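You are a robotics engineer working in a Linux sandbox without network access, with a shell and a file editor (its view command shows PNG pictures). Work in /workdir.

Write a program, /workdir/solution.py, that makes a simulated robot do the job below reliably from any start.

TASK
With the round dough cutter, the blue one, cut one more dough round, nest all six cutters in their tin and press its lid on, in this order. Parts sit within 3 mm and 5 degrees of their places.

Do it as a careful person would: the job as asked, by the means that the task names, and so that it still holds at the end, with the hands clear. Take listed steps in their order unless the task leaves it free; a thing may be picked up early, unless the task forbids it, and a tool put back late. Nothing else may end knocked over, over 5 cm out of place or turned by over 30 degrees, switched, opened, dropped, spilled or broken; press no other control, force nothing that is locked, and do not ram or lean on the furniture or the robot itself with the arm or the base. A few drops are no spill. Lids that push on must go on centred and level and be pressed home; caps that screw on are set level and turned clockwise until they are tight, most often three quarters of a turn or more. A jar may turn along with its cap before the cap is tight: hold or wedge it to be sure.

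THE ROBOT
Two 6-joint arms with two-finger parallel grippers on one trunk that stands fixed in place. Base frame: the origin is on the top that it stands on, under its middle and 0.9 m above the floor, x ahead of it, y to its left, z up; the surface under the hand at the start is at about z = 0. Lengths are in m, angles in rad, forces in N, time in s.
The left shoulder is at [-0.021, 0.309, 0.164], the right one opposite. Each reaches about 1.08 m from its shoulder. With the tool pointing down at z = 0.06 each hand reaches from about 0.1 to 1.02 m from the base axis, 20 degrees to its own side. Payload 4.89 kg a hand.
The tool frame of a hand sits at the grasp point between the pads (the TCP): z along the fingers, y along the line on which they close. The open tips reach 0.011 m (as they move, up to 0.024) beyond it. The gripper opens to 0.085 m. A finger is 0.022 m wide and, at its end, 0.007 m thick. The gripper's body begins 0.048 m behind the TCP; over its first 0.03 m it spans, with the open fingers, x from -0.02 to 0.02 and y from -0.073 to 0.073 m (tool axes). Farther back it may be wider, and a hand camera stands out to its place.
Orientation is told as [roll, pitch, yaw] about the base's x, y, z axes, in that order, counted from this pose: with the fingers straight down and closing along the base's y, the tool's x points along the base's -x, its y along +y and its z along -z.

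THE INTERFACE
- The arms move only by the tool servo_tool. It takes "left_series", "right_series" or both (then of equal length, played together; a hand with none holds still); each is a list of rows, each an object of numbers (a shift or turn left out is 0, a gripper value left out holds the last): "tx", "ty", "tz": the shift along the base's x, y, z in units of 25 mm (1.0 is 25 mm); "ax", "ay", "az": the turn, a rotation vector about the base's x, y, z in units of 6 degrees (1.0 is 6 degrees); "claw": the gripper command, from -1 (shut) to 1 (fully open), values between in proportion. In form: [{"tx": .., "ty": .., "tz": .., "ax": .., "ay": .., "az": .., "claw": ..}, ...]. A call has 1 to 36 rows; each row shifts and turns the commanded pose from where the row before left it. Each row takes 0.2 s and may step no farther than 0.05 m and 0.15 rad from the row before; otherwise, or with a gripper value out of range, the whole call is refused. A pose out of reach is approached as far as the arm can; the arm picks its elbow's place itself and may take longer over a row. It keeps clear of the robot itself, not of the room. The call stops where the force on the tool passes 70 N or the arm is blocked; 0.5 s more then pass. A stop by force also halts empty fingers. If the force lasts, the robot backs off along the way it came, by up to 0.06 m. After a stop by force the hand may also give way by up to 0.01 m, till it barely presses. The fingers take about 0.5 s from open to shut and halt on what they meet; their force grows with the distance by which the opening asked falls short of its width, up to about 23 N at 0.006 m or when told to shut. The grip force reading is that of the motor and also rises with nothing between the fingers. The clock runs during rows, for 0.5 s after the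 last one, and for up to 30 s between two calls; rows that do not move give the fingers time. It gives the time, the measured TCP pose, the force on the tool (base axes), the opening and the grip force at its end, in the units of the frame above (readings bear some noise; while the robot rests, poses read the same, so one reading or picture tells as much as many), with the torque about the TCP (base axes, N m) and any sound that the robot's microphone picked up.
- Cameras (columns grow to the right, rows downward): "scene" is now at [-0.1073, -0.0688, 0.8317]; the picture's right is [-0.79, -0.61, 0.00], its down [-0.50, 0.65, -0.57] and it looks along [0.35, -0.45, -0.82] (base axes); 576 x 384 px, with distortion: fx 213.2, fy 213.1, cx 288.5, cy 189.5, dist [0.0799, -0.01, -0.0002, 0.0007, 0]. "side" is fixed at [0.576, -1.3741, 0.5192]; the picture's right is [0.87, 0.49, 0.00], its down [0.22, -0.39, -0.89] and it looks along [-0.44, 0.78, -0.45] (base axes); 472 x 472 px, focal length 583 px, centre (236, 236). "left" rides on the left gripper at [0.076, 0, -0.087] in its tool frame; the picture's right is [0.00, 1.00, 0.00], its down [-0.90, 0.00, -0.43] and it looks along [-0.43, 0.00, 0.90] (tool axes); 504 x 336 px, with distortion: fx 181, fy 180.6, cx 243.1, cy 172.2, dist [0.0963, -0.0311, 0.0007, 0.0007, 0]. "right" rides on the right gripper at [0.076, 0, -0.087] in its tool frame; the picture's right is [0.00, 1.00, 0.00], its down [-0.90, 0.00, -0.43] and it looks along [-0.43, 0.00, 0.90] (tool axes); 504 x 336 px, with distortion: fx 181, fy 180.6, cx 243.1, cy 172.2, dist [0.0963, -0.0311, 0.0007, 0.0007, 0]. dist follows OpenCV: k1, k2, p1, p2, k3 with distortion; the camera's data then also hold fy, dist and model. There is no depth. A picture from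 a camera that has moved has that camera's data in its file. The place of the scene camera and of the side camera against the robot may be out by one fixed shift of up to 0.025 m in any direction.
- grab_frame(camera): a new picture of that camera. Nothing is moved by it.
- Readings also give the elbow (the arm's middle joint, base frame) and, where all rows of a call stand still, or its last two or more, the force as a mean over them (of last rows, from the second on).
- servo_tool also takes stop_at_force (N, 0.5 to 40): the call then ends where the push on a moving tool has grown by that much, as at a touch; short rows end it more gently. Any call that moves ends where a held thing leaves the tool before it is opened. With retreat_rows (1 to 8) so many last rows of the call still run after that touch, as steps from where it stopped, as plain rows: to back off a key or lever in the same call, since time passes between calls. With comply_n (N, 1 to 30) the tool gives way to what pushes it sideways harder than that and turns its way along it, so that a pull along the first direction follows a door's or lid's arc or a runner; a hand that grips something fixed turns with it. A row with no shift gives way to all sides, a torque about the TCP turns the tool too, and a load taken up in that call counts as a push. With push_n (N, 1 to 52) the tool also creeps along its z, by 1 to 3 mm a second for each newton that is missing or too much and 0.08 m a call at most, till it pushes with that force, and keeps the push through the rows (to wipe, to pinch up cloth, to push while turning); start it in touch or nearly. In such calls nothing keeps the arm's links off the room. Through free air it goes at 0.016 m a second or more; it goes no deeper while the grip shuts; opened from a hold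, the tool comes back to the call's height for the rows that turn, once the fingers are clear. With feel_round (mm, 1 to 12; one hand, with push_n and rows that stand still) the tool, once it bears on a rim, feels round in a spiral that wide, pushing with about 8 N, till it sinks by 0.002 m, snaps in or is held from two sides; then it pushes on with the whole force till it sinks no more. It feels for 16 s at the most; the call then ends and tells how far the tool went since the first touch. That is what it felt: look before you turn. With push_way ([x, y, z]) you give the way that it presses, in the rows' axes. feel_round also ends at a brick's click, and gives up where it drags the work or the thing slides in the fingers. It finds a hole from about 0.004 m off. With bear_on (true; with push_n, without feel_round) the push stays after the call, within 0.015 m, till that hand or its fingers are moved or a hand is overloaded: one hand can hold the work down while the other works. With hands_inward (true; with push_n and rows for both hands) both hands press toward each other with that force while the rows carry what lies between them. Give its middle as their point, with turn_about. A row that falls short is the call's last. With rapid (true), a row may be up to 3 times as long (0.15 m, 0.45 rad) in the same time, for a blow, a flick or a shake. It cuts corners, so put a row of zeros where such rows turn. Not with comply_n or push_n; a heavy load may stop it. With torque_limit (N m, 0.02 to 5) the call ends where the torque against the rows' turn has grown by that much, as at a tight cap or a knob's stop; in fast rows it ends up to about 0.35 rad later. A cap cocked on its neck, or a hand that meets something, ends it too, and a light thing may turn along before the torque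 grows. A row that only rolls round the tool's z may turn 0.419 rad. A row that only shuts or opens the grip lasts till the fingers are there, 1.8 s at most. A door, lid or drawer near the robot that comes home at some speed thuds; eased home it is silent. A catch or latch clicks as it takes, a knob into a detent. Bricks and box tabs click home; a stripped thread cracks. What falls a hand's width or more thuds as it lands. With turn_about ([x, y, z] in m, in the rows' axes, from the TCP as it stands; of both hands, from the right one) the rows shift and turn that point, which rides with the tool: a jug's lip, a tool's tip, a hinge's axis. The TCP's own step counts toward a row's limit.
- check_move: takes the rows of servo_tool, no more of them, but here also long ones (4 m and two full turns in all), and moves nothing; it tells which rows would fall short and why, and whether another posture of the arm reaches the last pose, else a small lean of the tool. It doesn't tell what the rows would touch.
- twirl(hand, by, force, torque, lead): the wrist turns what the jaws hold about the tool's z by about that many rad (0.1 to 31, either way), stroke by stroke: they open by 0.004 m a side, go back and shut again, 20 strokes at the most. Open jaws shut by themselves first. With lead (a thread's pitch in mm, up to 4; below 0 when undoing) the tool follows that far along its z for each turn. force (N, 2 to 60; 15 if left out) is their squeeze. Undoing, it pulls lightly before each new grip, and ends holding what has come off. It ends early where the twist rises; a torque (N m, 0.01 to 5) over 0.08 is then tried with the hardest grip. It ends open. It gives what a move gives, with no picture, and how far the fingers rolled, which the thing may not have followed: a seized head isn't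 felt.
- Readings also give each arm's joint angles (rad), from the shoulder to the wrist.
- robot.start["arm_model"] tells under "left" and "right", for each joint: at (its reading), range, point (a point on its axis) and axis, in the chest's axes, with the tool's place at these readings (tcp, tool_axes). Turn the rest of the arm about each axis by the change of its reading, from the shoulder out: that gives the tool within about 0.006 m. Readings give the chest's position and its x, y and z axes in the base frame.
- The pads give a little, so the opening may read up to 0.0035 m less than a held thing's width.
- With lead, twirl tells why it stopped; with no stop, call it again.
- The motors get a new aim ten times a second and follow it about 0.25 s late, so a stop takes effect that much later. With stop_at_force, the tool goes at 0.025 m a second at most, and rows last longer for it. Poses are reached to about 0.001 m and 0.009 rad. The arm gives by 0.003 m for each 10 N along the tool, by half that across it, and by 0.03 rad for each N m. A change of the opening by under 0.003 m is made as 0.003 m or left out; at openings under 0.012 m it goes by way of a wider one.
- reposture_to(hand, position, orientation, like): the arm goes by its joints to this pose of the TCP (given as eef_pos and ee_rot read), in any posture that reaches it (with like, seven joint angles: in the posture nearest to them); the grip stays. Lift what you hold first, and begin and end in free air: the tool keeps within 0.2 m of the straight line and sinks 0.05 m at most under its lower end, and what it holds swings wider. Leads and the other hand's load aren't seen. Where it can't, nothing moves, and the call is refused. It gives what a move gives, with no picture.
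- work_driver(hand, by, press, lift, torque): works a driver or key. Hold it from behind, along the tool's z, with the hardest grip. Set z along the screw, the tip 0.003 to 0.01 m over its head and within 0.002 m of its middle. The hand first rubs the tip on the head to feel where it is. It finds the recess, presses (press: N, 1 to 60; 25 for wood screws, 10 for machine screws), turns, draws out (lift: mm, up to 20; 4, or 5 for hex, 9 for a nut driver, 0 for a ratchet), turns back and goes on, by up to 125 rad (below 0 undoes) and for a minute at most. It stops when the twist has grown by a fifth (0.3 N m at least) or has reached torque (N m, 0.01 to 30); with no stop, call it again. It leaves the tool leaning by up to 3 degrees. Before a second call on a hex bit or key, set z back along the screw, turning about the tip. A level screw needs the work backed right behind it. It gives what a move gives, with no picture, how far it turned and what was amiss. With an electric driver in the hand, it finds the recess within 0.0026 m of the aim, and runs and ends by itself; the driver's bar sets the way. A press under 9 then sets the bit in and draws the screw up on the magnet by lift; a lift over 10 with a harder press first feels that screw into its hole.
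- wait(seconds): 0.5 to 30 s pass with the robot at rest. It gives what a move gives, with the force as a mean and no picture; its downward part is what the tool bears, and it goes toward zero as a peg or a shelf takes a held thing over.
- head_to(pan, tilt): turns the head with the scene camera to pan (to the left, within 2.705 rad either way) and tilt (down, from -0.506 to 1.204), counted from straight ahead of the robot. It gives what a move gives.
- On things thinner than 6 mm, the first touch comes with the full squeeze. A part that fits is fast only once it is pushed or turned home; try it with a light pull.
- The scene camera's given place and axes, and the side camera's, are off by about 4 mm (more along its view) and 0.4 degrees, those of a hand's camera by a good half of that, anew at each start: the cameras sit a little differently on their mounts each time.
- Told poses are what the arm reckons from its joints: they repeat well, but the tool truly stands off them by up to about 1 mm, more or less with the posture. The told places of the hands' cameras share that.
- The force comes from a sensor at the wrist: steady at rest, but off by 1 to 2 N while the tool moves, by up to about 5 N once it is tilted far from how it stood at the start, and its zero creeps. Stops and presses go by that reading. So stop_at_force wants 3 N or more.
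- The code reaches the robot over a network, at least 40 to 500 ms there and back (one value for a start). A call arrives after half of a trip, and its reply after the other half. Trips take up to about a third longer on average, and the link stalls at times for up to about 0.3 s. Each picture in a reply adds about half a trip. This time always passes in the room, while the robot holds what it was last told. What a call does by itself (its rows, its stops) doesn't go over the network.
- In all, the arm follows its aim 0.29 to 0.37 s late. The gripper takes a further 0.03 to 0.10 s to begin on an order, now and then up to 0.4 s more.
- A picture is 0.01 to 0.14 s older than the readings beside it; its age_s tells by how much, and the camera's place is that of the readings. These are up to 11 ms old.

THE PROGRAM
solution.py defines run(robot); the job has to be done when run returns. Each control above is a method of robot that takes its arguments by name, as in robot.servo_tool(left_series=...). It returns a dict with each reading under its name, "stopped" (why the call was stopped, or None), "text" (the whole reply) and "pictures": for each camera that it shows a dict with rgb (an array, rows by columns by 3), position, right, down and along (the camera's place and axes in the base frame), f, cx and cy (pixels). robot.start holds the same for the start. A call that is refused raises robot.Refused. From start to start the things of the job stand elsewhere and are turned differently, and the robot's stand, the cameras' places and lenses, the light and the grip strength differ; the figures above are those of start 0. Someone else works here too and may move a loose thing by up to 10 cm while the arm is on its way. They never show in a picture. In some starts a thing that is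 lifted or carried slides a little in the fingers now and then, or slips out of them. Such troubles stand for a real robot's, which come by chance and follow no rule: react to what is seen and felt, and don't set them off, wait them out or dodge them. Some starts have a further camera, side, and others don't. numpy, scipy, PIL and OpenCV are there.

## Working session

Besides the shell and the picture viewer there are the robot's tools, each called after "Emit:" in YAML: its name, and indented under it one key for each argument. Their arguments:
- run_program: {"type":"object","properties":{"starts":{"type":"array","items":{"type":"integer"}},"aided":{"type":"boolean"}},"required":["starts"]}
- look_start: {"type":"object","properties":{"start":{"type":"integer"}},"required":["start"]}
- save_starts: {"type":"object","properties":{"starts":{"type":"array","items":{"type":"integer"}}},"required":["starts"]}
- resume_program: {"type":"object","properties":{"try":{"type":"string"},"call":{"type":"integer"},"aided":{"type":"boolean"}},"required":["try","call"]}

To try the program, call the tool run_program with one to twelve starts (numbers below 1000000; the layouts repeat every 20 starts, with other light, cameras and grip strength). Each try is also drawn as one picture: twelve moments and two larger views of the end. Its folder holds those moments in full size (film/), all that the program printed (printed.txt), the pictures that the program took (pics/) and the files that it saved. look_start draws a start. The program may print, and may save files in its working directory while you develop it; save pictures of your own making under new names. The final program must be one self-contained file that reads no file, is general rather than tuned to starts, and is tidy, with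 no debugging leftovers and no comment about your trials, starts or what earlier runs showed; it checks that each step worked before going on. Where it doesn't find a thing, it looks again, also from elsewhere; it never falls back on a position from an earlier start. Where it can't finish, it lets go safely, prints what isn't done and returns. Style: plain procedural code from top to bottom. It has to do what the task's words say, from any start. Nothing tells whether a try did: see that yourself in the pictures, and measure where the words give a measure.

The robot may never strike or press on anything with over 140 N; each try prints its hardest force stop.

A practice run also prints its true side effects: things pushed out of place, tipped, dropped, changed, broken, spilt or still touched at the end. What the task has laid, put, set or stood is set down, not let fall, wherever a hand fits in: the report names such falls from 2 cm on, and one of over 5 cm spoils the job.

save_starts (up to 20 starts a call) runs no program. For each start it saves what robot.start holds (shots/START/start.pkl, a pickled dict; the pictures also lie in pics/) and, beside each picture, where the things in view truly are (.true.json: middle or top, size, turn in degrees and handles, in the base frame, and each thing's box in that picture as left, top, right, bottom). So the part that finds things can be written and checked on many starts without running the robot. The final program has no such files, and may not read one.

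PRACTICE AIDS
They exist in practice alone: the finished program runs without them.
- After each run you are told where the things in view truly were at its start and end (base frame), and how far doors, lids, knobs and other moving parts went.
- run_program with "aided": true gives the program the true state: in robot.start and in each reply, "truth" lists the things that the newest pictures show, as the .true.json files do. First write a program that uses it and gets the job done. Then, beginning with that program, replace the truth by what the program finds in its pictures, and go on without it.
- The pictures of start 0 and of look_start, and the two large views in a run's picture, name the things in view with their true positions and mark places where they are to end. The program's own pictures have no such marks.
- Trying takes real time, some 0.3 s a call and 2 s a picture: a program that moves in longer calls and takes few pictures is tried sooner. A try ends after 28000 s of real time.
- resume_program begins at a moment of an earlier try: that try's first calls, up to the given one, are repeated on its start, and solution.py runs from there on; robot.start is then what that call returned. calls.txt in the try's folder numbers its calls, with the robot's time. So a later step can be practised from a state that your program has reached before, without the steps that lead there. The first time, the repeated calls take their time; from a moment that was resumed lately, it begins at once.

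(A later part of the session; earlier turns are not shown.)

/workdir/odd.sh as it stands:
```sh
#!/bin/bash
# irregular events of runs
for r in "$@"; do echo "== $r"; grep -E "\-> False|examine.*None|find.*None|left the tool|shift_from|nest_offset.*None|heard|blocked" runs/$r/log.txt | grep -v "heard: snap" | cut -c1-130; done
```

Emit:
run_program:
  starts: [300,301,302,303,304,305,306,307,308,309,313,315]
  aided: true

```text
start 300: the program ran to its end; ended at 243 s after 160 calls; force stops 0; side effects: none; picture: runs/040_start300/film.png
truly, at the start (base frame, m): round dough cutter middle [0.302, -0.232, 0.025], turned -83.0 degrees; dough sheet middle [0.389, -0.266, 0.004]; cutter tin middle [0.181, -0.687, 0.022], turned -93.0 degrees; giant dough cutter middle [0.03, -0.761, 0.017], turned 172.0 degrees; wide dough cutter middle [0.162, -0.815, 0.017], turned -90.0 degrees; large dough cutter middle [0.213, -0.921, 0.017], turned 175.0 degrees; small dough cutter middle [0.324, -0.638, 0.017], turned -102.0 degrees; tiny dough cutter middle [0.306, -0.715, 0.017], turned -78.0 degrees; cutter tin lid middle [0.059, -0.973, 0.019], turned 19.0 degrees; serving plate middle [0.45, -0.83, 0.01], turned -90.0 degrees; mug middle [0.51, -0.985, 0.048], turned -150.0 degrees; kitchen scale middle [0.32, -1.07, 0.009], turned -90.0 degrees; rolling pin middle [0.43, 0.19, 0.028], turned 2.0 degrees; silicone baking mat middle [0.45, -0.25, 0.0], its own corners [[0.199, 0.1, 0.0], [0.198, -0.6, 0.0], [0.701, -0.6, 0.0], [0.702, 0.1, 0.0]], 99% lying open; kitchen scale tare button middle [0.234, -1.125, 0.019], slid to -0.0 (shut 0.0, open 0.002); measuring jug middle [0.64, -0.815, 0.073], turned -120.0 degrees
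truly, at the end (base frame, m): round dough cutter middle [0.181, -0.688, 0.021], turned -161.0 degrees; dough sheet middle [0.393, -0.264, 0.005]; cutter tin middle [0.181, -0.688, 0.022], turned -93.0 degrees; giant dough cutter middle [0.181, -0.688, 0.021], turned -160.0 degrees; wide dough cutter middle [0.182, -0.688, 0.021], turned -110.0 degrees; large dough cutter middle [0.18, -0.687, 0.021], turned -178.0 degrees; small dough cutter middle [0.181, -0.689, 0.021], turned -128.0 degrees; tiny dough cutter middle [0.182, -0.689, 0.021], turned -92.0 degrees; cutter tin lid middle [0.181, -0.688, 0.053], turned 44.0 degrees; rolling pin middle [0.43, 0.19, 0.028], turned 2.0 degrees; serving plate middle [0.45, -0.83, 0.01], turned -90.0 degrees; dough round middle [0.286, -0.361, 0.005]; dough scrap middle [0.256, -0.342, 0.004]; dough round middle [0.278, -0.301, 0.006]; kitchen scale middle [0.32, -1.07, 0.009], turned -90.0 degrees
truly, parts that move: kitchen scale tare button slides from 0 (shut) to 2 (open) mm: -0 at the start, -0 to -0 on the way, -0 at the end; pan cupboard door turns from 0 (shut) to 108 (open) degrees: 0 at the start, 0 to 0 on the way, 0 at the end
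Done: a round is cut, the six cutters are nested and the lid is on.

start 301: the program ran to its end; ended at 289 s after 169 calls; force stops 0; side effects: none; picture: runs/040_start301/film.png
truly, at the start (base frame, m): round dough cutter middle [0.301, -0.232, 0.025], turned -94.0 degrees; dough sheet middle [0.389, -0.266, 0.004]; cutter tin middle [0.182, -0.681, 0.022], turned -94.0 degrees; giant dough cutter middle [0.025, -0.779, 0.017], turned 158.0 degrees; wide dough cutter middle [0.162, -0.815, 0.017], turned -90.0 degrees; large dough cutter middle [0.277, -0.885, 0.017], turned -29.0 degrees; small dough cutter middle [0.298, -0.722, 0.017], turned -145.0 degrees; tiny dough cutter middle [0.348, -0.653, 0.017], turned 91.0 degrees; cutter tin lid middle [0.055, -0.974, 0.019], turned 114.0 degrees; serving plate middle [0.45, -0.83, 0.01], turned -90.0 degrees; mug middle [0.51, -0.985, 0.048], turned -150.0 degrees; kitchen scale middle [0.32, -1.07, 0.009], turned -90.0 degrees; rolling pin middle [0.43, 0.19, 0.028], turned 2.0 degrees; silicone baking mat middle [0.45, -0.25, 0.0], its own corners [[0.199, 0.1, 0.0], [0.198, -0.6, 0.0], [0.701, -0.6, 0.0], [0.702, 0.1, 0.0]], 99% lying open; kitchen scale tare button middle [0.234, -1.125, 0.019], slid to -0.0 (shut 0.0, open 0.002); measuring jug middle [0.64, -0.815, 0.073], turned -120.0 degrees
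truly, at the end (base frame, m): round dough cutter middle [0.183, -0.682, 0.021], turned -175.0 degrees; dough sheet middle [0.389, -0.266, 0.005]; cutter tin middle [0.183, -0.681, 0.022], turned -94.0 degrees; giant dough cutter middle [0.183, -0.682, 0.021], turned -170.0 degrees; wide dough cutter middle [0.183, -0.681, 0.021], turned -79.0 degrees; large dough cutter middle [0.183, -0.681, 0.021], turned -28.0 degrees; small dough cutter middle [0.182, -0.682, 0.021], turned -159.0 degrees; tiny dough cutter middle [0.182, -0.681, 0.021], turned 64.0 degrees; cutter tin lid middle [0.183, -0.681, 0.053], turned 140.0 degrees; rolling pin middle [0.43, 0.19, 0.028], turned 2.0 degrees; serving plate middle [0.45, -0.83, 0.01], turned -90.0 degrees; dough round middle [0.284, -0.364, 0.005]; dough scrap middle [0.252, -0.345, 0.004]; dough round middle [0.273, -0.304, 0.006]; artificial mandarin plant middle [0.568, -0.518, 0.119], turned -40.0 degrees
truly, parts that move: kitchen scale tare button slides from 0 (shut) to 2 (open) mm: -0 at the start, -0 to -0 on the way, -0 at the end; pan cupboard door turns from 0 (shut) to 108 (open) degrees: 0 at the start, 0 to 0 on the way, 0 at the end
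Done: a round is cut, the six cutters are nested and the lid is on.

start 302: the program ran to its end; ended at 576 s after 314 calls; force stops 0; side effects: none; picture: runs/040_start302/film.png
truly, at the start (base frame, m): round dough cutter middle [0.217, -0.413, 0.018], turned -105.0 degrees; dough sheet middle [0.389, -0.166, 0.004]; cutter tin middle [0.183, -0.588, 0.022], turned -92.0 degrees; giant dough cutter middle [0.012, -0.66, 0.017], turned 120.0 degrees; wide dough cutter middle [0.162, -0.715, 0.017], turned -90.0 degrees; large dough cutter middle [0.269, -0.775, 0.017], turned -21.0 degrees; small dough cutter middle [0.307, -0.64, 0.017], turned -106.0 degrees; tiny dough cutter middle [0.352, -0.55, 0.017], turned 74.0 degrees; cutter tin lid middle [0.056, -0.883, 0.019], turned -126.0 degrees; kitchen scale tare button middle [0.234, -1.025, 0.019], slid to -0.0 (shut 0.0, open 0.002); silicone baking mat middle [0.45, -0.15, 0.0], its own corners [[0.199, 0.2, 0.0], [0.198, -0.5, 0.0], [0.701, -0.5, 0.0], [0.702, 0.2, 0.0]], 99% lying open; kitchen scale middle [0.32, -0.97, 0.009], turned -90.0 degrees; artificial mandarin plant middle [0.568, -0.418, 0.119], turned -40.0 degrees; dough round middle [0.274, -0.204, 0.006]; mug middle [0.51, -0.885, 0.048], turned -150.0 degrees; dough round middle [0.284, -0.264, 0.005]
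truly, at the end (base frame, m): round dough cutter middle [0.186, -0.593, 0.04], turned -52.0 degrees; dough sheet middle [0.382, -0.186, 0.006]; cutter tin middle [0.183, -0.588, 0.022], turned -91.0 degrees; giant dough cutter middle [0.182, -0.585, 0.021], turned 143.0 degrees; wide dough cutter middle [0.181, -0.582, 0.021], turned -72.0 degrees; large dough cutter middle [0.269, -0.775, 0.017], turned -21.0 degrees; small dough cutter middle [0.192, -0.589, 0.021], turned -16.0 degrees; tiny dough cutter middle [0.19, -0.588, 0.021], turned 133.0 degrees; cutter tin lid middle [0.056, -0.883, 0.019], turned -126.0 degrees; dough round middle [0.286, -0.267, 0.005]; dough scrap middle [0.252, -0.245, 0.004]; dough round middle [0.273, -0.206, 0.006]; artificial mandarin plant middle [0.568, -0.418, 0.119], turned -40.0 degrees; rolling pin middle [0.43, 0.29, 0.028], turned 2.0 degrees; silicone baking mat middle [0.449, -0.151, 0.0], its own corners [[0.198, 0.197, 0.0], [0.198, -0.499, 0.0], [0.701, -0.5, 0.0], [0.698, 0.198, 0.0]], 99% lying open
truly, parts that move: kitchen scale tare button slides from 0 (shut) to 2 (open) mm: -0 at the start, -0 to -0 on the way, -0 at the end; pan cupboard door turns from 0 (shut) to 108 (open) degrees: 0 at the start, 0 to 0 on the way, 0 at the end
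Stopped, for the tin was not found. Not done: nest the round cutter, nest the large cutter, press the lid on.
In doubt: the cutter went through the dough, but the round was not seen lying there

start 303: the program ran to its end; ended at 277 s after 176 calls; force stops 0; side effects: none; picture: runs/040_start303/film.png
truly, at the start (base frame, m): round dough cutter middle [0.302, -0.232, 0.025], turned -83.0 degrees; dough sheet middle [0.389, -0.266, 0.004]; cutter tin middle [0.191, -0.674, 0.022], turned -88.0 degrees; giant dough cutter middle [0.018, -0.818, 0.017], turned -157.0 degrees; wide dough cutter middle [0.162, -0.815, 0.017], turned -90.0 degrees; large dough cutter middle [0.272, -0.88, 0.017], turned -21.0 degrees; small dough cutter middle [0.306, -0.767, 0.017], turned -170.0 degrees; tiny dough cutter middle [0.326, -0.686, 0.017], turned -166.0 degrees; cutter tin lid middle [0.039, -1.018, 0.019], turned 4.0 degrees; serving plate middle [0.45, -0.83, 0.01], turned -90.0 degrees; mug middle [0.51, -0.985, 0.048], turned -150.0 degrees; kitchen scale middle [0.32, -1.07, 0.009], turned -90.0 degrees; silicone baking mat middle [0.45, -0.25, 0.0], its own corners [[0.199, 0.1, 0.0], [0.198, -0.6, 0.0], [0.701, -0.6, 0.0], [0.702, 0.1, 0.0]], 99% lying open; kitchen scale tare button middle [0.234, -1.125, 0.019], slid to -0.0 (shut 0.0, open 0.002); measuring jug middle [0.64, -0.815, 0.073], turned -120.0 degrees; oil dish middle [0.79, 0.04, 0.023], turned -90.0 degrees
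truly, at the end (base frame, m): round dough cutter middle [0.191, -0.676, 0.021], turned -160.0 degrees; dough sheet middle [0.389, -0.266, 0.005]; cutter tin middle [0.192, -0.676, 0.022], turned -88.0 degrees; giant dough cutter middle [0.192, -0.677, 0.021], turned -123.0 degrees; wide dough cutter middle [0.191, -0.677, 0.021], turned -112.0 degrees; large dough cutter middle [0.191, -0.675, 0.021], turned -25.0 degrees; small dough cutter middle [0.192, -0.675, 0.021], turned -178.0 degrees; tiny dough cutter middle [0.191, -0.676, 0.021], turned 176.0 degrees; cutter tin lid middle [0.192, -0.676, 0.053], turned 34.0 degrees; rolling pin middle [0.43, 0.19, 0.028], turned 2.0 degrees; serving plate middle [0.45, -0.83, 0.01], turned -90.0 degrees; dough round middle [0.284, -0.364, 0.005]; dough scrap middle [0.253, -0.345, 0.004]; dough round middle [0.274, -0.304, 0.006]; artificial mandarin plant middle [0.568, -0.518, 0.119], turned -40.0 degrees
truly, parts that move: kitchen scale tare button slides from 0 (shut) to 2 (open) mm: -0 at the start, -0 to -0 on the way, -0 at the end; pan cupboard door turns from 0 (shut) to 108 (open) degrees: 0 at the start, 0 to 0 on the way, 0 at the end
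Done: a round is cut, the six cutters are nested and the lid is on.

start 304: the program ran to its end; ended at 319 s after 194 calls; force stops 0; side effects: none; picture: runs/040_start304/film.png
truly, at the start (base frame, m): round dough cutter middle [0.216, -0.194, 0.018], turned 94.0 degrees; dough sheet middle [0.389, -0.266, 0.004]; cutter tin middle [0.185, -0.669, 0.022], turned -91.0 degrees; giant dough cutter middle [-0.029, -0.695, 0.017], turned 175.0 degrees; wide dough cutter middle [0.162, -0.815, 0.017], turned -90.0 degrees; large dough cutter middle [0.275, -0.875, 0.017], turned -33.0 degrees; small dough cutter middle [0.3, -0.771, 0.017], turned -51.0 degrees; tiny dough cutter middle [0.335, -0.691, 0.017], turned 141.0 degrees; cutter tin lid middle [0.011, -0.942, 0.019], turned 80.0 degrees; serving plate middle [0.45, -0.83, 0.01], turned -90.0 degrees; mug middle [0.51, -0.985, 0.048], turned -150.0 degrees; rolling pin middle [0.43, 0.19, 0.028], turned 2.0 degrees; kitchen scale middle [0.32, -1.07, 0.009], turned -90.0 degrees; silicone baking mat middle [0.45, -0.25, 0.0], its own corners [[0.199, 0.1, 0.0], [0.198, -0.6, 0.0], [0.701, -0.6, 0.0], [0.702, 0.1, 0.0]], 99% lying open; kettle lid middle [0.715, -1.017, 0.215], turned to -0.0 degrees (shut 0.0, open 82.0); measuring jug middle [0.64, -0.815, 0.073], turned -120.0 degrees
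truly, at the end (base frame, m): round dough cutter middle [0.185, -0.671, 0.021], turned 36.0 degrees; dough sheet middle [0.395, -0.264, 0.005]; cutter tin middle [0.184, -0.67, 0.022], turned -91.0 degrees; giant dough cutter middle [0.183, -0.671, 0.021], turned -138.0 degrees; wide dough cutter middle [0.183, -0.671, 0.021], turned -77.0 degrees; large dough cutter middle [0.184, -0.669, 0.021], turned -32.0 degrees; small dough cutter middle [0.184, -0.67, 0.021], turned -58.0 degrees; tiny dough cutter middle [0.185, -0.67, 0.021], turned 122.0 degrees; cutter tin lid middle [0.184, -0.67, 0.053], turned 112.0 degrees; rolling pin middle [0.43, 0.19, 0.028], turned 2.0 degrees; serving plate middle [0.45, -0.83, 0.01], turned -90.0 degrees; dough round middle [0.287, -0.36, 0.005]; dough scrap middle [0.257, -0.341, 0.004]; dough round middle [0.279, -0.3, 0.006]; artificial mandarin plant middle [0.568, -0.518, 0.119], turned -40.0 degrees
truly, parts that move: kettle lid turns from 0 (shut) to 82 (open) degrees: -0 at the start, -0 to -0 on the way, -0 at the end; kitchen scale tare button slides from 0 (shut) to 2 (open) mm: -0 at the start, -0 to -0 on the way, -0 at the end; pan cupboard door turns from 0 (shut) to 108 (open) degrees: 0 at the start, 0 to 0 on the way, 0 at the end
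Done: a round is cut, the six cutters are nested and the lid is on.

start 305: the program ran to its end; ended at 273 s after 191 calls; force stops 0; side effects: none; picture: runs/040_start305/film.png
truly, at the start (base frame, m): round dough cutter middle [0.309, -0.228, 0.025], turned -88.0 degrees; dough sheet middle [0.389, -0.266, 0.004]; cutter tin middle [0.188, -0.675, 0.022], turned -90.0 degrees; giant dough cutter middle [0.023, -0.631, 0.017], turned 42.0 degrees; wide dough cutter middle [0.162, -0.815, 0.017], turned -90.0 degrees; large dough cutter middle [0.281, -0.879, 0.017], turned -28.0 degrees; small dough cutter middle [0.296, -0.767, 0.017], turned -60.0 degrees; tiny dough cutter middle [0.307, -0.691, 0.017], turned -80.0 degrees; cutter tin lid middle [0.079, -0.982, 0.019], turned 176.0 degrees; silicone baking mat middle [0.45, -0.25, 0.0], its own corners [[0.199, 0.1, 0.0], [0.199, -0.6, 0.0], [0.702, -0.6, 0.0], [0.702, 0.1, 0.0]], 99% lying open; serving plate middle [0.45, -0.83, 0.01], turned -90.0 degrees; mug middle [0.51, -0.985, 0.048], turned -150.0 degrees; kitchen scale middle [0.32, -1.07, 0.009], turned -90.0 degrees; rolling pin middle [0.43, 0.19, 0.028], turned 2.0 degrees; measuring jug middle [0.64, -0.815, 0.073], turned -120.0 degrees; kitchen scale tare button middle [0.234, -1.125, 0.019], slid to -0.0 (shut 0.0, open 0.002)
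truly, at the end (base frame, m): round dough cutter middle [0.188, -0.678, 0.021], turned -154.0 degrees; dough sheet middle [0.387, -0.266, 0.005]; cutter tin middle [0.188, -0.678, 0.022], turned -90.0 degrees; giant dough cutter middle [0.188, -0.679, 0.021], turned 77.0 degrees; wide dough cutter middle [0.189, -0.677, 0.021], turned -78.0 degrees; large dough cutter middle [0.189, -0.677, 0.021], turned -26.0 degrees; small dough cutter middle [0.189, -0.677, 0.021], turned -68.0 degrees; tiny dough cutter middle [0.188, -0.678, 0.021], turned -96.0 degrees; cutter tin lid middle [0.188, -0.678, 0.053], turned -159.0 degrees; rolling pin middle [0.43, 0.19, 0.028], turned 2.0 degrees; serving plate middle [0.45, -0.83, 0.01], turned -90.0 degrees; dough round middle [0.283, -0.364, 0.005]; dough scrap middle [0.252, -0.345, 0.004]; dough round middle [0.272, -0.305, 0.006]; artificial mandarin plant middle [0.568, -0.517, 0.119], turned -40.0 degrees
truly, parts that move: kitchen scale tare button slides from 0 (shut) to 2 (open) mm: -0 at the start, -0 to -0 on the way, -0 at the end
Done: a round is cut, the six cutters are nested and the lid is on.

start 306: the program ran to its end; ended at 252 s after 179 calls; force stops 0; side effects: none; picture: runs/040_start306/film.png
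truly, at the start (base frame, m): round dough cutter middle [0.305, -0.232, 0.025], turned -86.0 degrees; dough sheet middle [0.389, -0.266, 0.004]; cutter tin middle [0.182, -0.681, 0.022], turned -85.0 degrees; giant dough cutter middle [0.0, -0.649, 0.017], turned 166.0 degrees; wide dough cutter middle [0.162, -0.815, 0.017], turned -90.0 degrees; large dough cutter middle [0.27, -0.883, 0.017], turned -53.0 degrees; small dough cutter middle [0.289, -0.752, 0.017], turned -69.0 degrees; tiny dough cutter middle [0.346, -0.671, 0.017], turned -31.0 degrees; cutter tin lid middle [0.076, -0.951, 0.019], turned 98.0 degrees; silicone baking mat middle [0.45, -0.25, 0.0], its own corners [[0.199, 0.1, 0.0], [0.198, -0.6, 0.0], [0.701, -0.6, 0.0], [0.702, 0.1, 0.0]], 99% lying open; serving plate middle [0.45, -0.83, 0.01], turned -90.0 degrees; mug middle [0.51, -0.985, 0.048], turned -150.0 degrees; kitchen scale middle [0.32, -1.07, 0.009], turned -90.0 degrees; rolling pin middle [0.43, 0.19, 0.028], turned 2.0 degrees; kitchen scale tare button middle [0.234, -1.125, 0.019], slid to -0.0 (shut 0.0, open 0.002); measuring jug middle [0.64, -0.815, 0.073], turned -120.0 degrees
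truly, at the end (base frame, m): round dough cutter middle [0.183, -0.681, 0.021], turned -170.0 degrees; dough sheet middle [0.394, -0.264, 0.005]; cutter tin middle [0.183, -0.681, 0.022], turned -85.0 degrees; giant dough cutter middle [0.184, -0.68, 0.021], turned -154.0 degrees; wide dough cutter middle [0.183, -0.681, 0.021], turned -82.0 degrees; large dough cutter middle [0.184, -0.682, 0.021], turned -53.0 degrees; small dough cutter middle [0.182, -0.681, 0.021], turned -79.0 degrees; tiny dough cutter middle [0.183, -0.68, 0.021], turned -55.0 degrees; cutter tin lid middle [0.183, -0.681, 0.053], turned 122.0 degrees; rolling pin middle [0.43, 0.19, 0.028], turned 2.0 degrees; serving plate middle [0.45, -0.83, 0.01], turned -90.0 degrees; dough round middle [0.288, -0.361, 0.005]; dough scrap middle [0.257, -0.341, 0.004]; dough round middle [0.279, -0.3, 0.005]; artificial mandarin plant middle [0.568, -0.518, 0.119], turned -40.0 degrees
truly, parts that move: kitchen scale tare button slides from 0 (shut) to 2 (open) mm: -0 at the start, -0 to -0 on the way, -0 at the end; pan cupboard door turns from 0 (shut) to 108 (open) degrees: 0 at the start, 0 to 0 on the way, 0 at the end
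Done: a round is cut, the six cutters are nested and the lid is on.
In doubt: the cutter went through the dough, but the round was not seen lying there

start 307: the program ran to its end; ended at 310 s after 193 calls; force stops 0; side effects: none; picture: runs/040_start307/film.png
truly, at the start (base frame, m): round dough cutter middle [0.302, -0.232, 0.025], turned -83.0 degrees; dough sheet middle [0.389, -0.266, 0.004]; cutter tin middle [0.188, -0.675, 0.022], turned -90.0 degrees; giant dough cutter middle [0.005, -0.733, 0.017], turned 117.0 degrees; wide dough cutter middle [0.162, -0.815, 0.017], turned -90.0 degrees; large dough cutter middle [0.284, -0.851, 0.017], turned 1.0 degrees; small dough cutter middle [0.29, -0.757, 0.017], turned -69.0 degrees; tiny dough cutter middle [0.368, -0.684, 0.017], turned 156.0 degrees; cutter tin lid middle [0.055, -1.062, 0.019], turned -73.0 degrees; silicone baking mat middle [0.45, -0.25, 0.0], its own corners [[0.199, 0.1, 0.0], [0.198, -0.6, 0.0], [0.701, -0.6, 0.0], [0.702, 0.1, 0.0]], 99% lying open; rolling pin middle [0.43, 0.19, 0.028], turned 2.0 degrees; serving plate middle [0.45, -0.83, 0.01], turned -90.0 degrees; mug middle [0.51, -0.985, 0.048], turned -150.0 degrees; kitchen scale middle [0.32, -1.07, 0.009], turned -90.0 degrees; dough round middle [0.274, -0.304, 0.006]; kettle lid middle [0.715, -1.017, 0.215], turned to -0.0 degrees (shut 0.0, open 82.0)
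truly, at the end (base frame, m): round dough cutter middle [0.187, -0.678, 0.021], turned -158.0 degrees; dough sheet middle [0.389, -0.266, 0.005]; cutter tin middle [0.189, -0.677, 0.022], turned -90.0 degrees; giant dough cutter middle [0.189, -0.678, 0.021], turned 153.0 degrees; wide dough cutter middle [0.189, -0.678, 0.021], turned -80.0 degrees; large dough cutter middle [0.19, -0.677, 0.021], turned 1.0 degrees; small dough cutter middle [0.188, -0.677, 0.021], turned -77.0 degrees; tiny dough cutter middle [0.189, -0.678, 0.021], turned 132.0 degrees; cutter tin lid middle [0.189, -0.677, 0.053], turned -46.0 degrees; rolling pin middle [0.43, 0.19, 0.028], turned 2.0 degrees; serving plate middle [0.45, -0.83, 0.01], turned -90.0 degrees; dough round middle [0.284, -0.364, 0.005]; dough scrap middle [0.252, -0.345, 0.004]; dough round middle [0.274, -0.304, 0.006]; artificial mandarin plant middle [0.568, -0.518, 0.119], turned -40.0 degrees
truly, parts that move: kettle lid turns from 0 (shut) to 82 (open) degrees: -0 at the start, -0 to -0 on the way, -0 at the end; kitchen scale tare button slides from 0 (shut) to 2 (open) mm: -0 at the start, -0 to -0 on the way, -0 at the end
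Done: a round is cut, the six cutters are nested and the lid is on.

start 308: the program ran to its end; ended at 285 s after 167 calls; force stops 0; side effects: none; picture: runs/040_start308/film.png
truly, at the start (base frame, m): round dough cutter middle [0.302, -0.232, 0.025], turned -83.0 degrees; dough sheet middle [0.389, -0.266, 0.004]; cutter tin middle [0.188, -0.675, 0.022], turned -90.0 degrees; giant dough cutter middle [-0.005, -0.731, 0.017], turned -75.0 degrees; wide dough cutter middle [0.16, -0.811, 0.017], turned -83.0 degrees; large dough cutter middle [0.222, -0.923, 0.017], turned -174.0 degrees; small dough cutter middle [0.291, -0.709, 0.017], turned -91.0 degrees; tiny dough cutter middle [0.355, -0.642, 0.017], turned 70.0 degrees; cutter tin lid middle [0.093, -1.064, 0.019], turned -14.0 degrees; serving plate middle [0.45, -0.83, 0.01], turned -90.0 degrees; mug middle [0.51, -0.985, 0.048], turned -150.0 degrees; kitchen scale middle [0.32, -1.07, 0.009], turned -90.0 degrees; rolling pin middle [0.43, 0.19, 0.028], turned 2.0 degrees; oil dish middle [0.79, 0.04, 0.023], turned -90.0 degrees; measuring jug middle [0.64, -0.815, 0.073], turned -120.0 degrees; silicone baking mat middle [0.45, -0.25, 0.0], its own corners [[0.199, 0.1, 0.0], [0.199, -0.6, 0.0], [0.702, -0.6, 0.0], [0.702, 0.1, 0.0]], 99% lying open
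truly, at the end (base frame, m): round dough cutter middle [0.188, -0.677, 0.021], turned -159.0 degrees; dough sheet middle [0.393, -0.264, 0.005]; cutter tin middle [0.189, -0.676, 0.022], turned -90.0 degrees; giant dough cutter middle [0.187, -0.676, 0.021], turned -34.0 degrees; wide dough cutter middle [0.189, -0.677, 0.021], turned -71.0 degrees; large dough cutter middle [0.189, -0.677, 0.021], turned -165.0 degrees; small dough cutter middle [0.188, -0.676, 0.021], turned -72.0 degrees; tiny dough cutter middle [0.189, -0.676, 0.021], turned 44.0 degrees; cutter tin lid middle [0.189, -0.676, 0.053], turned 10.0 degrees; rolling pin middle [0.43, 0.19, 0.028], turned 2.0 degrees; serving plate middle [0.45, -0.83, 0.01], turned -90.0 degrees; dough round middle [0.287, -0.361, 0.005]; dough scrap middle [0.257, -0.342, 0.004]; dough round middle [0.279, -0.301, 0.006]; artificial mandarin plant middle [0.569, -0.517, 0.119], turned -40.0 degrees
truly, parts that move: kitchen scale tare button slides from 0 (shut) to 2 (open) mm: -0 at the start, -0 to -0 on the way, -0 at the end
Done: a round is cut, the six cutters are nested and the lid is on.

start 309: the program ran to its end; ended at 293 s after 214 calls; force stops 0; side effects: none; picture: runs/040_start309/film.png
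truly, at the start (base frame, m): round dough cutter middle [0.302, -0.282, 0.025], turned -83.0 degrees; dough sheet middle [0.389, -0.316, 0.004]; cutter tin middle [0.195, -0.728, 0.022], turned -86.0 degrees; giant dough cutter middle [0.019, -0.676, 0.017], turned -68.0 degrees; wide dough cutter middle [0.166, -0.878, 0.017], turned -89.0 degrees; large dough cutter middle [0.285, -0.962, 0.017], turned -12.0 degrees; small dough cutter middle [0.282, -0.842, 0.017], turned 6.0 degrees; tiny dough cutter middle [0.298, -0.68, 0.017], turned -103.0 degrees; cutter tin lid middle [0.08, -1.066, 0.019], turned 95.0 degrees; serving plate middle [0.45, -0.88, 0.01], turned -90.0 degrees; mug middle [0.51, -1.035, 0.048], turned -150.0 degrees; kitchen scale middle [0.32, -1.12, 0.009], turned -90.0 degrees; rolling pin middle [0.43, 0.14, 0.028], turned 2.0 degrees; measuring jug middle [0.64, -0.865, 0.073], turned -120.0 degrees; oil dish middle [0.79, -0.01, 0.023], turned -90.0 degrees; bag of flour middle [0.82, 0.14, 0.094], turned -85.0 degrees
truly, at the end (base frame, m): round dough cutter middle [0.194, -0.728, 0.021], turned -159.0 degrees; dough sheet middle [0.398, -0.312, 0.005]; cutter tin middle [0.195, -0.728, 0.022], turned -86.0 degrees; giant dough cutter middle [0.195, -0.729, 0.021], turned -65.0 degrees; wide dough cutter middle [0.195, -0.729, 0.021], turned -67.0 degrees; large dough cutter middle [0.194, -0.729, 0.021], turned -11.0 degrees; small dough cutter middle [0.194, -0.729, 0.021], turned 2.0 degrees; tiny dough cutter middle [0.195, -0.728, 0.021], turned -121.0 degrees; cutter tin lid middle [0.195, -0.728, 0.053], turned 116.0 degrees; rolling pin middle [0.43, 0.14, 0.028], turned 2.0 degrees; serving plate middle [0.45,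 -0.88, 0.01], turned -90.0 degrees; dough round middle [0.291, -0.408, 0.005]; dough scrap middle [0.26, -0.388, 0.004]; dough round middle [0.283, -0.347, 0.005]; artificial mandarin plant middle [0.568, -0.568, 0.119], turned -40.0 degrees
truly, parts that move: kitchen scale tare button slides from 0 (shut) to 2 (open) mm: -0 at the start, -0 to -0 on the way, -0 at the end
Done: a round is cut, the six cutters are nested and the lid is on.

start 313: the program ran to its end; ended at 270 s after 165 calls; force stops 0; side effects: none; picture: runs/040_start313/film.png
truly, at the start (base frame, m): round dough cutter middle [0.302, -0.132, 0.025], turned -83.0 degrees; dough sheet middle [0.389, -0.166, 0.004]; cutter tin middle [0.19, -0.589, 0.022], turned -92.0 degrees; giant dough cutter middle [0.016, -0.633, 0.017], turned 125.0 degrees; wide dough cutter middle [0.162, -0.715, 0.017], turned -90.0 degrees; large dough cutter middle [0.277, -0.749, 0.017], turned -20.0 degrees; small dough cutter middle [0.353, -0.586, 0.017], turned 76.0 degrees; tiny dough cutter middle [0.163, -0.858, 0.017], turned -52.0 degrees; cutter tin lid middle [0.008, -0.914, 0.019], turned 177.0 degrees; kitchen scale middle [0.32, -0.97, 0.009], turned -90.0 degrees; silicone baking mat middle [0.45, -0.15, 0.0], its own corners [[0.199, 0.2, 0.0], [0.199, -0.5, 0.0], [0.702, -0.5, 0.0], [0.702, 0.2, 0.0]], 99% lying open; mug middle [0.51, -0.885, 0.048], turned -150.0 degrees; kitchen scale tare button middle [0.234, -1.025, 0.019], slid to -0.0 (shut 0.0, open 0.002); serving plate middle [0.45, -0.73, 0.01], turned -90.0 degrees; sponge middle [0.515, -1.02, 0.016]; dough round middle [0.274, -0.204, 0.006]
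truly, at the end (base frame, m): round dough cutter middle [0.19, -0.591, 0.021], turned -60.0 degrees; dough sheet middle [0.389, -0.166, 0.005]; cutter tin middle [0.19, -0.59, 0.022], turned -92.0 degrees; giant dough cutter middle [0.189, -0.59, 0.021], turned 173.0 degrees; wide dough cutter middle [0.19, -0.591, 0.021], turned -70.0 degrees; large dough cutter middle [0.189, -0.589, 0.021], turned 75.0 degrees; small dough cutter middle [0.189, -0.59, 0.021], turned 142.0 degrees; tiny dough cutter middle [0.189, -0.589, 0.021], turned 62.0 degrees; cutter tin lid middle [0.19, -0.59, 0.053], turned -50.0 degrees; serving plate middle [0.45, -0.73, 0.01], turned -90.0 degrees; rolling pin middle [0.43, 0.29, 0.028], turned 2.0 degrees; silicone baking mat middle [0.45, -0.15, 0.0], its own corners [[0.199, 0.2, 0.0], [0.199, -0.5, 0.0], [0.702, -0.5, 0.0], [0.702, 0.2, 0.0]], 99% lying open; dough round middle [0.284, -0.264, 0.005]; dough scrap middle [0.252, -0.245, 0.004]; dough round middle [0.274, -0.204, 0.006]; kitchen scale middle [0.32, -0.97, 0.009], turned -90.0 degrees
truly, parts that move: kitchen scale tare button slides from 0 (shut) to 2 (open) mm: -0 at the start, -0 to -0 on the way, -0 at the end; kettle switch turns from 0 (shut) to 14 (open) degrees: -0 at the start, -0 to -0 on the way, -0 at the end; pan cupboard door turns from 0 (shut) to 108 (open) degrees: 0 at the start, 0 to 0 on the way, 0 at the end
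Done: a round is cut, the six cutters are nested and the lid is on.

start 315: the program ran to its end; ended at 342 s after 217 calls; force stops 0; side effects: none; picture: runs/040_start315/film.png
truly, at the start (base frame, m): round dough cutter middle [0.281, -0.374, 0.018], turned -163.0 degrees; dough sheet middle [0.389, -0.166, 0.004]; cutter tin middle [0.192, -0.582, 0.022], turned -87.0 degrees; giant dough cutter middle [0.004, -0.654, 0.017], turned -160.0 degrees; wide dough cutter middle [0.167, -0.718, 0.017], turned -97.0 degrees; large dough cutter middle [0.289, -0.777, 0.017], turned 88.0 degrees; small dough cutter middle [0.306, -0.595, 0.017], turned -5.0 degrees; tiny dough cutter middle [0.365, -0.578, 0.017], turned -169.0 degrees; cutter tin lid middle [0.045, -0.893, 0.019], turned 133.0 degrees; kitchen scale tare button middle [0.234, -1.025, 0.019], slid to -0.0 (shut 0.0, open 0.002); kitchen scale middle [0.32, -0.97, 0.009], turned -90.0 degrees; silicone baking mat middle [0.45, -0.15, 0.0], its own corners [[0.199, 0.2, 0.0], [0.198, -0.5, 0.0], [0.701, -0.5, 0.0], [0.702, 0.2, 0.0]], 99% lying open; dough round middle [0.274, -0.204, 0.006]; dough scrap middle [0.252, -0.245, 0.004]; dough round middle [0.284, -0.264, 0.005]; mug middle [0.51, -0.885, 0.048], turned -150.0 degrees
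truly, at the end (base frame, m): round dough cutter middle [0.193, -0.583, 0.021], turned -149.0 degrees; dough sheet middle [0.389, -0.166, 0.005]; cutter tin middle [0.192, -0.583, 0.022], turned -87.0 degrees; giant dough cutter middle [0.193, -0.583, 0.021], turned -110.0 degrees; wide dough cutter middle [0.192, -0.582, 0.021], turned -77.0 degrees; large dough cutter middle [0.192, -0.584, 0.021], turned -176.0 degrees; small dough cutter middle [0.192, -0.582, 0.021], turned 100.0 degrees; tiny dough cutter middle [0.192, -0.583, 0.021], turned -73.0 degrees; cutter tin lid middle [0.192, -0.583, 0.053], turned -97.0 degrees; serving plate middle [0.45, -0.73, 0.01], turned -90.0 degrees; rolling pin middle [0.43, 0.29, 0.028], turned 2.0 degrees; dough round middle [0.284, -0.264, 0.005]; silicone baking mat middle [0.45, -0.15, 0.0], its own corners [[0.199, 0.2, 0.0], [0.198, -0.5, 0.0], [0.701, -0.5, 0.0], [0.702, 0.2, 0.0]], 99% lying open; dough scrap middle [0.252, -0.245, 0.004]; dough round middle [0.274, -0.204, 0.006]; artificial mandarin plant middle [0.569, -0.418, 0.119], turned -40.0 degrees
truly, parts that move: kitchen scale tare button slides from 0 (shut) to 2 (open) mm: -0 at the start, -0 to -0 on the way, -0 at the end
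Done: a round is cut, the six cutters are nested and the lid is on.
```

```bash
cd /workdir && ls && ./odd.sh 040_start302 2>&1 | head -60
```

```text
core.py
core_v1.py
cstat.py
cuts.py
dbg.py
ed.py
em.py
en.py
en2.py
en3.py
en4.py
et.py
ev.py
fin.py
gm.py
lib0.py
lib1.py
lib2.py
mk.sh
mont.py
mv.py
mv2.py
nestpics.pkl
nu.py
odd.sh
ov.py
pics
pk.py
pp.py
probe.py
runs
setup_probe.py
shots
solution.py
srch.py
st.py
st2.py
start0
t1.py
t2.py
t3.py
t4.py
tb.py
tr.py
truth.py
tv.py
tv2.py
tv3.py
tv4.py
v
vis.py
x1.py
== 040_start302
[15 c8 p1] go left [0.2629, -0.414, 0.29] 0.0000 0.2618 0.0850 -> False 
[37 c25 p4] STOP stopped in row 2 (left hand): the held thing left the tool; the commanded pose is now the measured one
[41 c26 p4] holds left 0.0600 -> False w 0.0
[41 c26 p4] holds left 0.0600 -> False w 0.0
[45 c28 p4] move_slanted [0.324, -0.076] 0.0080 1.5708 -> False 
[158 c79 p11] round_is_cut [0.3227, -0.0742] -> False 
[214 c107 p22] STOP stopped in row 3 (right hand): the held thing left the tool; the commanded pose is now the measured one
[216 c107 p22] holds right 0.0035 -> False w 0.0
[216 c107 p22] holds right 0.0035 -> False w 0.0
[216 c107 p22] carry 0.0035 -> False 
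[219 c108 p22] put_in_tin giant [0.0122, -0.6598] 0 -> False 
[227 c112 p24] nest_offset giant [0.1832, -0.5863] -> None 
[267 c134 p32] examine right tin [0.1832, -0.5863] -> None 
[326 c168 p44] examine right tin [0.1834, -0.5866] -> None 
[377 c197 p55] examine right tin [0.183, -0.5862] -> None 
[433 c229 p66] examine right tin [0.1834, -0.5862] -> None 
[470 c250 p71] shift_from_outside small [0.0002, 0.0019] [0.183, -0.5875] -> None 
[512 c281 p83] examine right tin [0.1832, -0.5866] -> None 
[542 c299 p91] examine right tin [0.188, -0.59] -> None 
[575 c314 p98] find right tin -> None 
```

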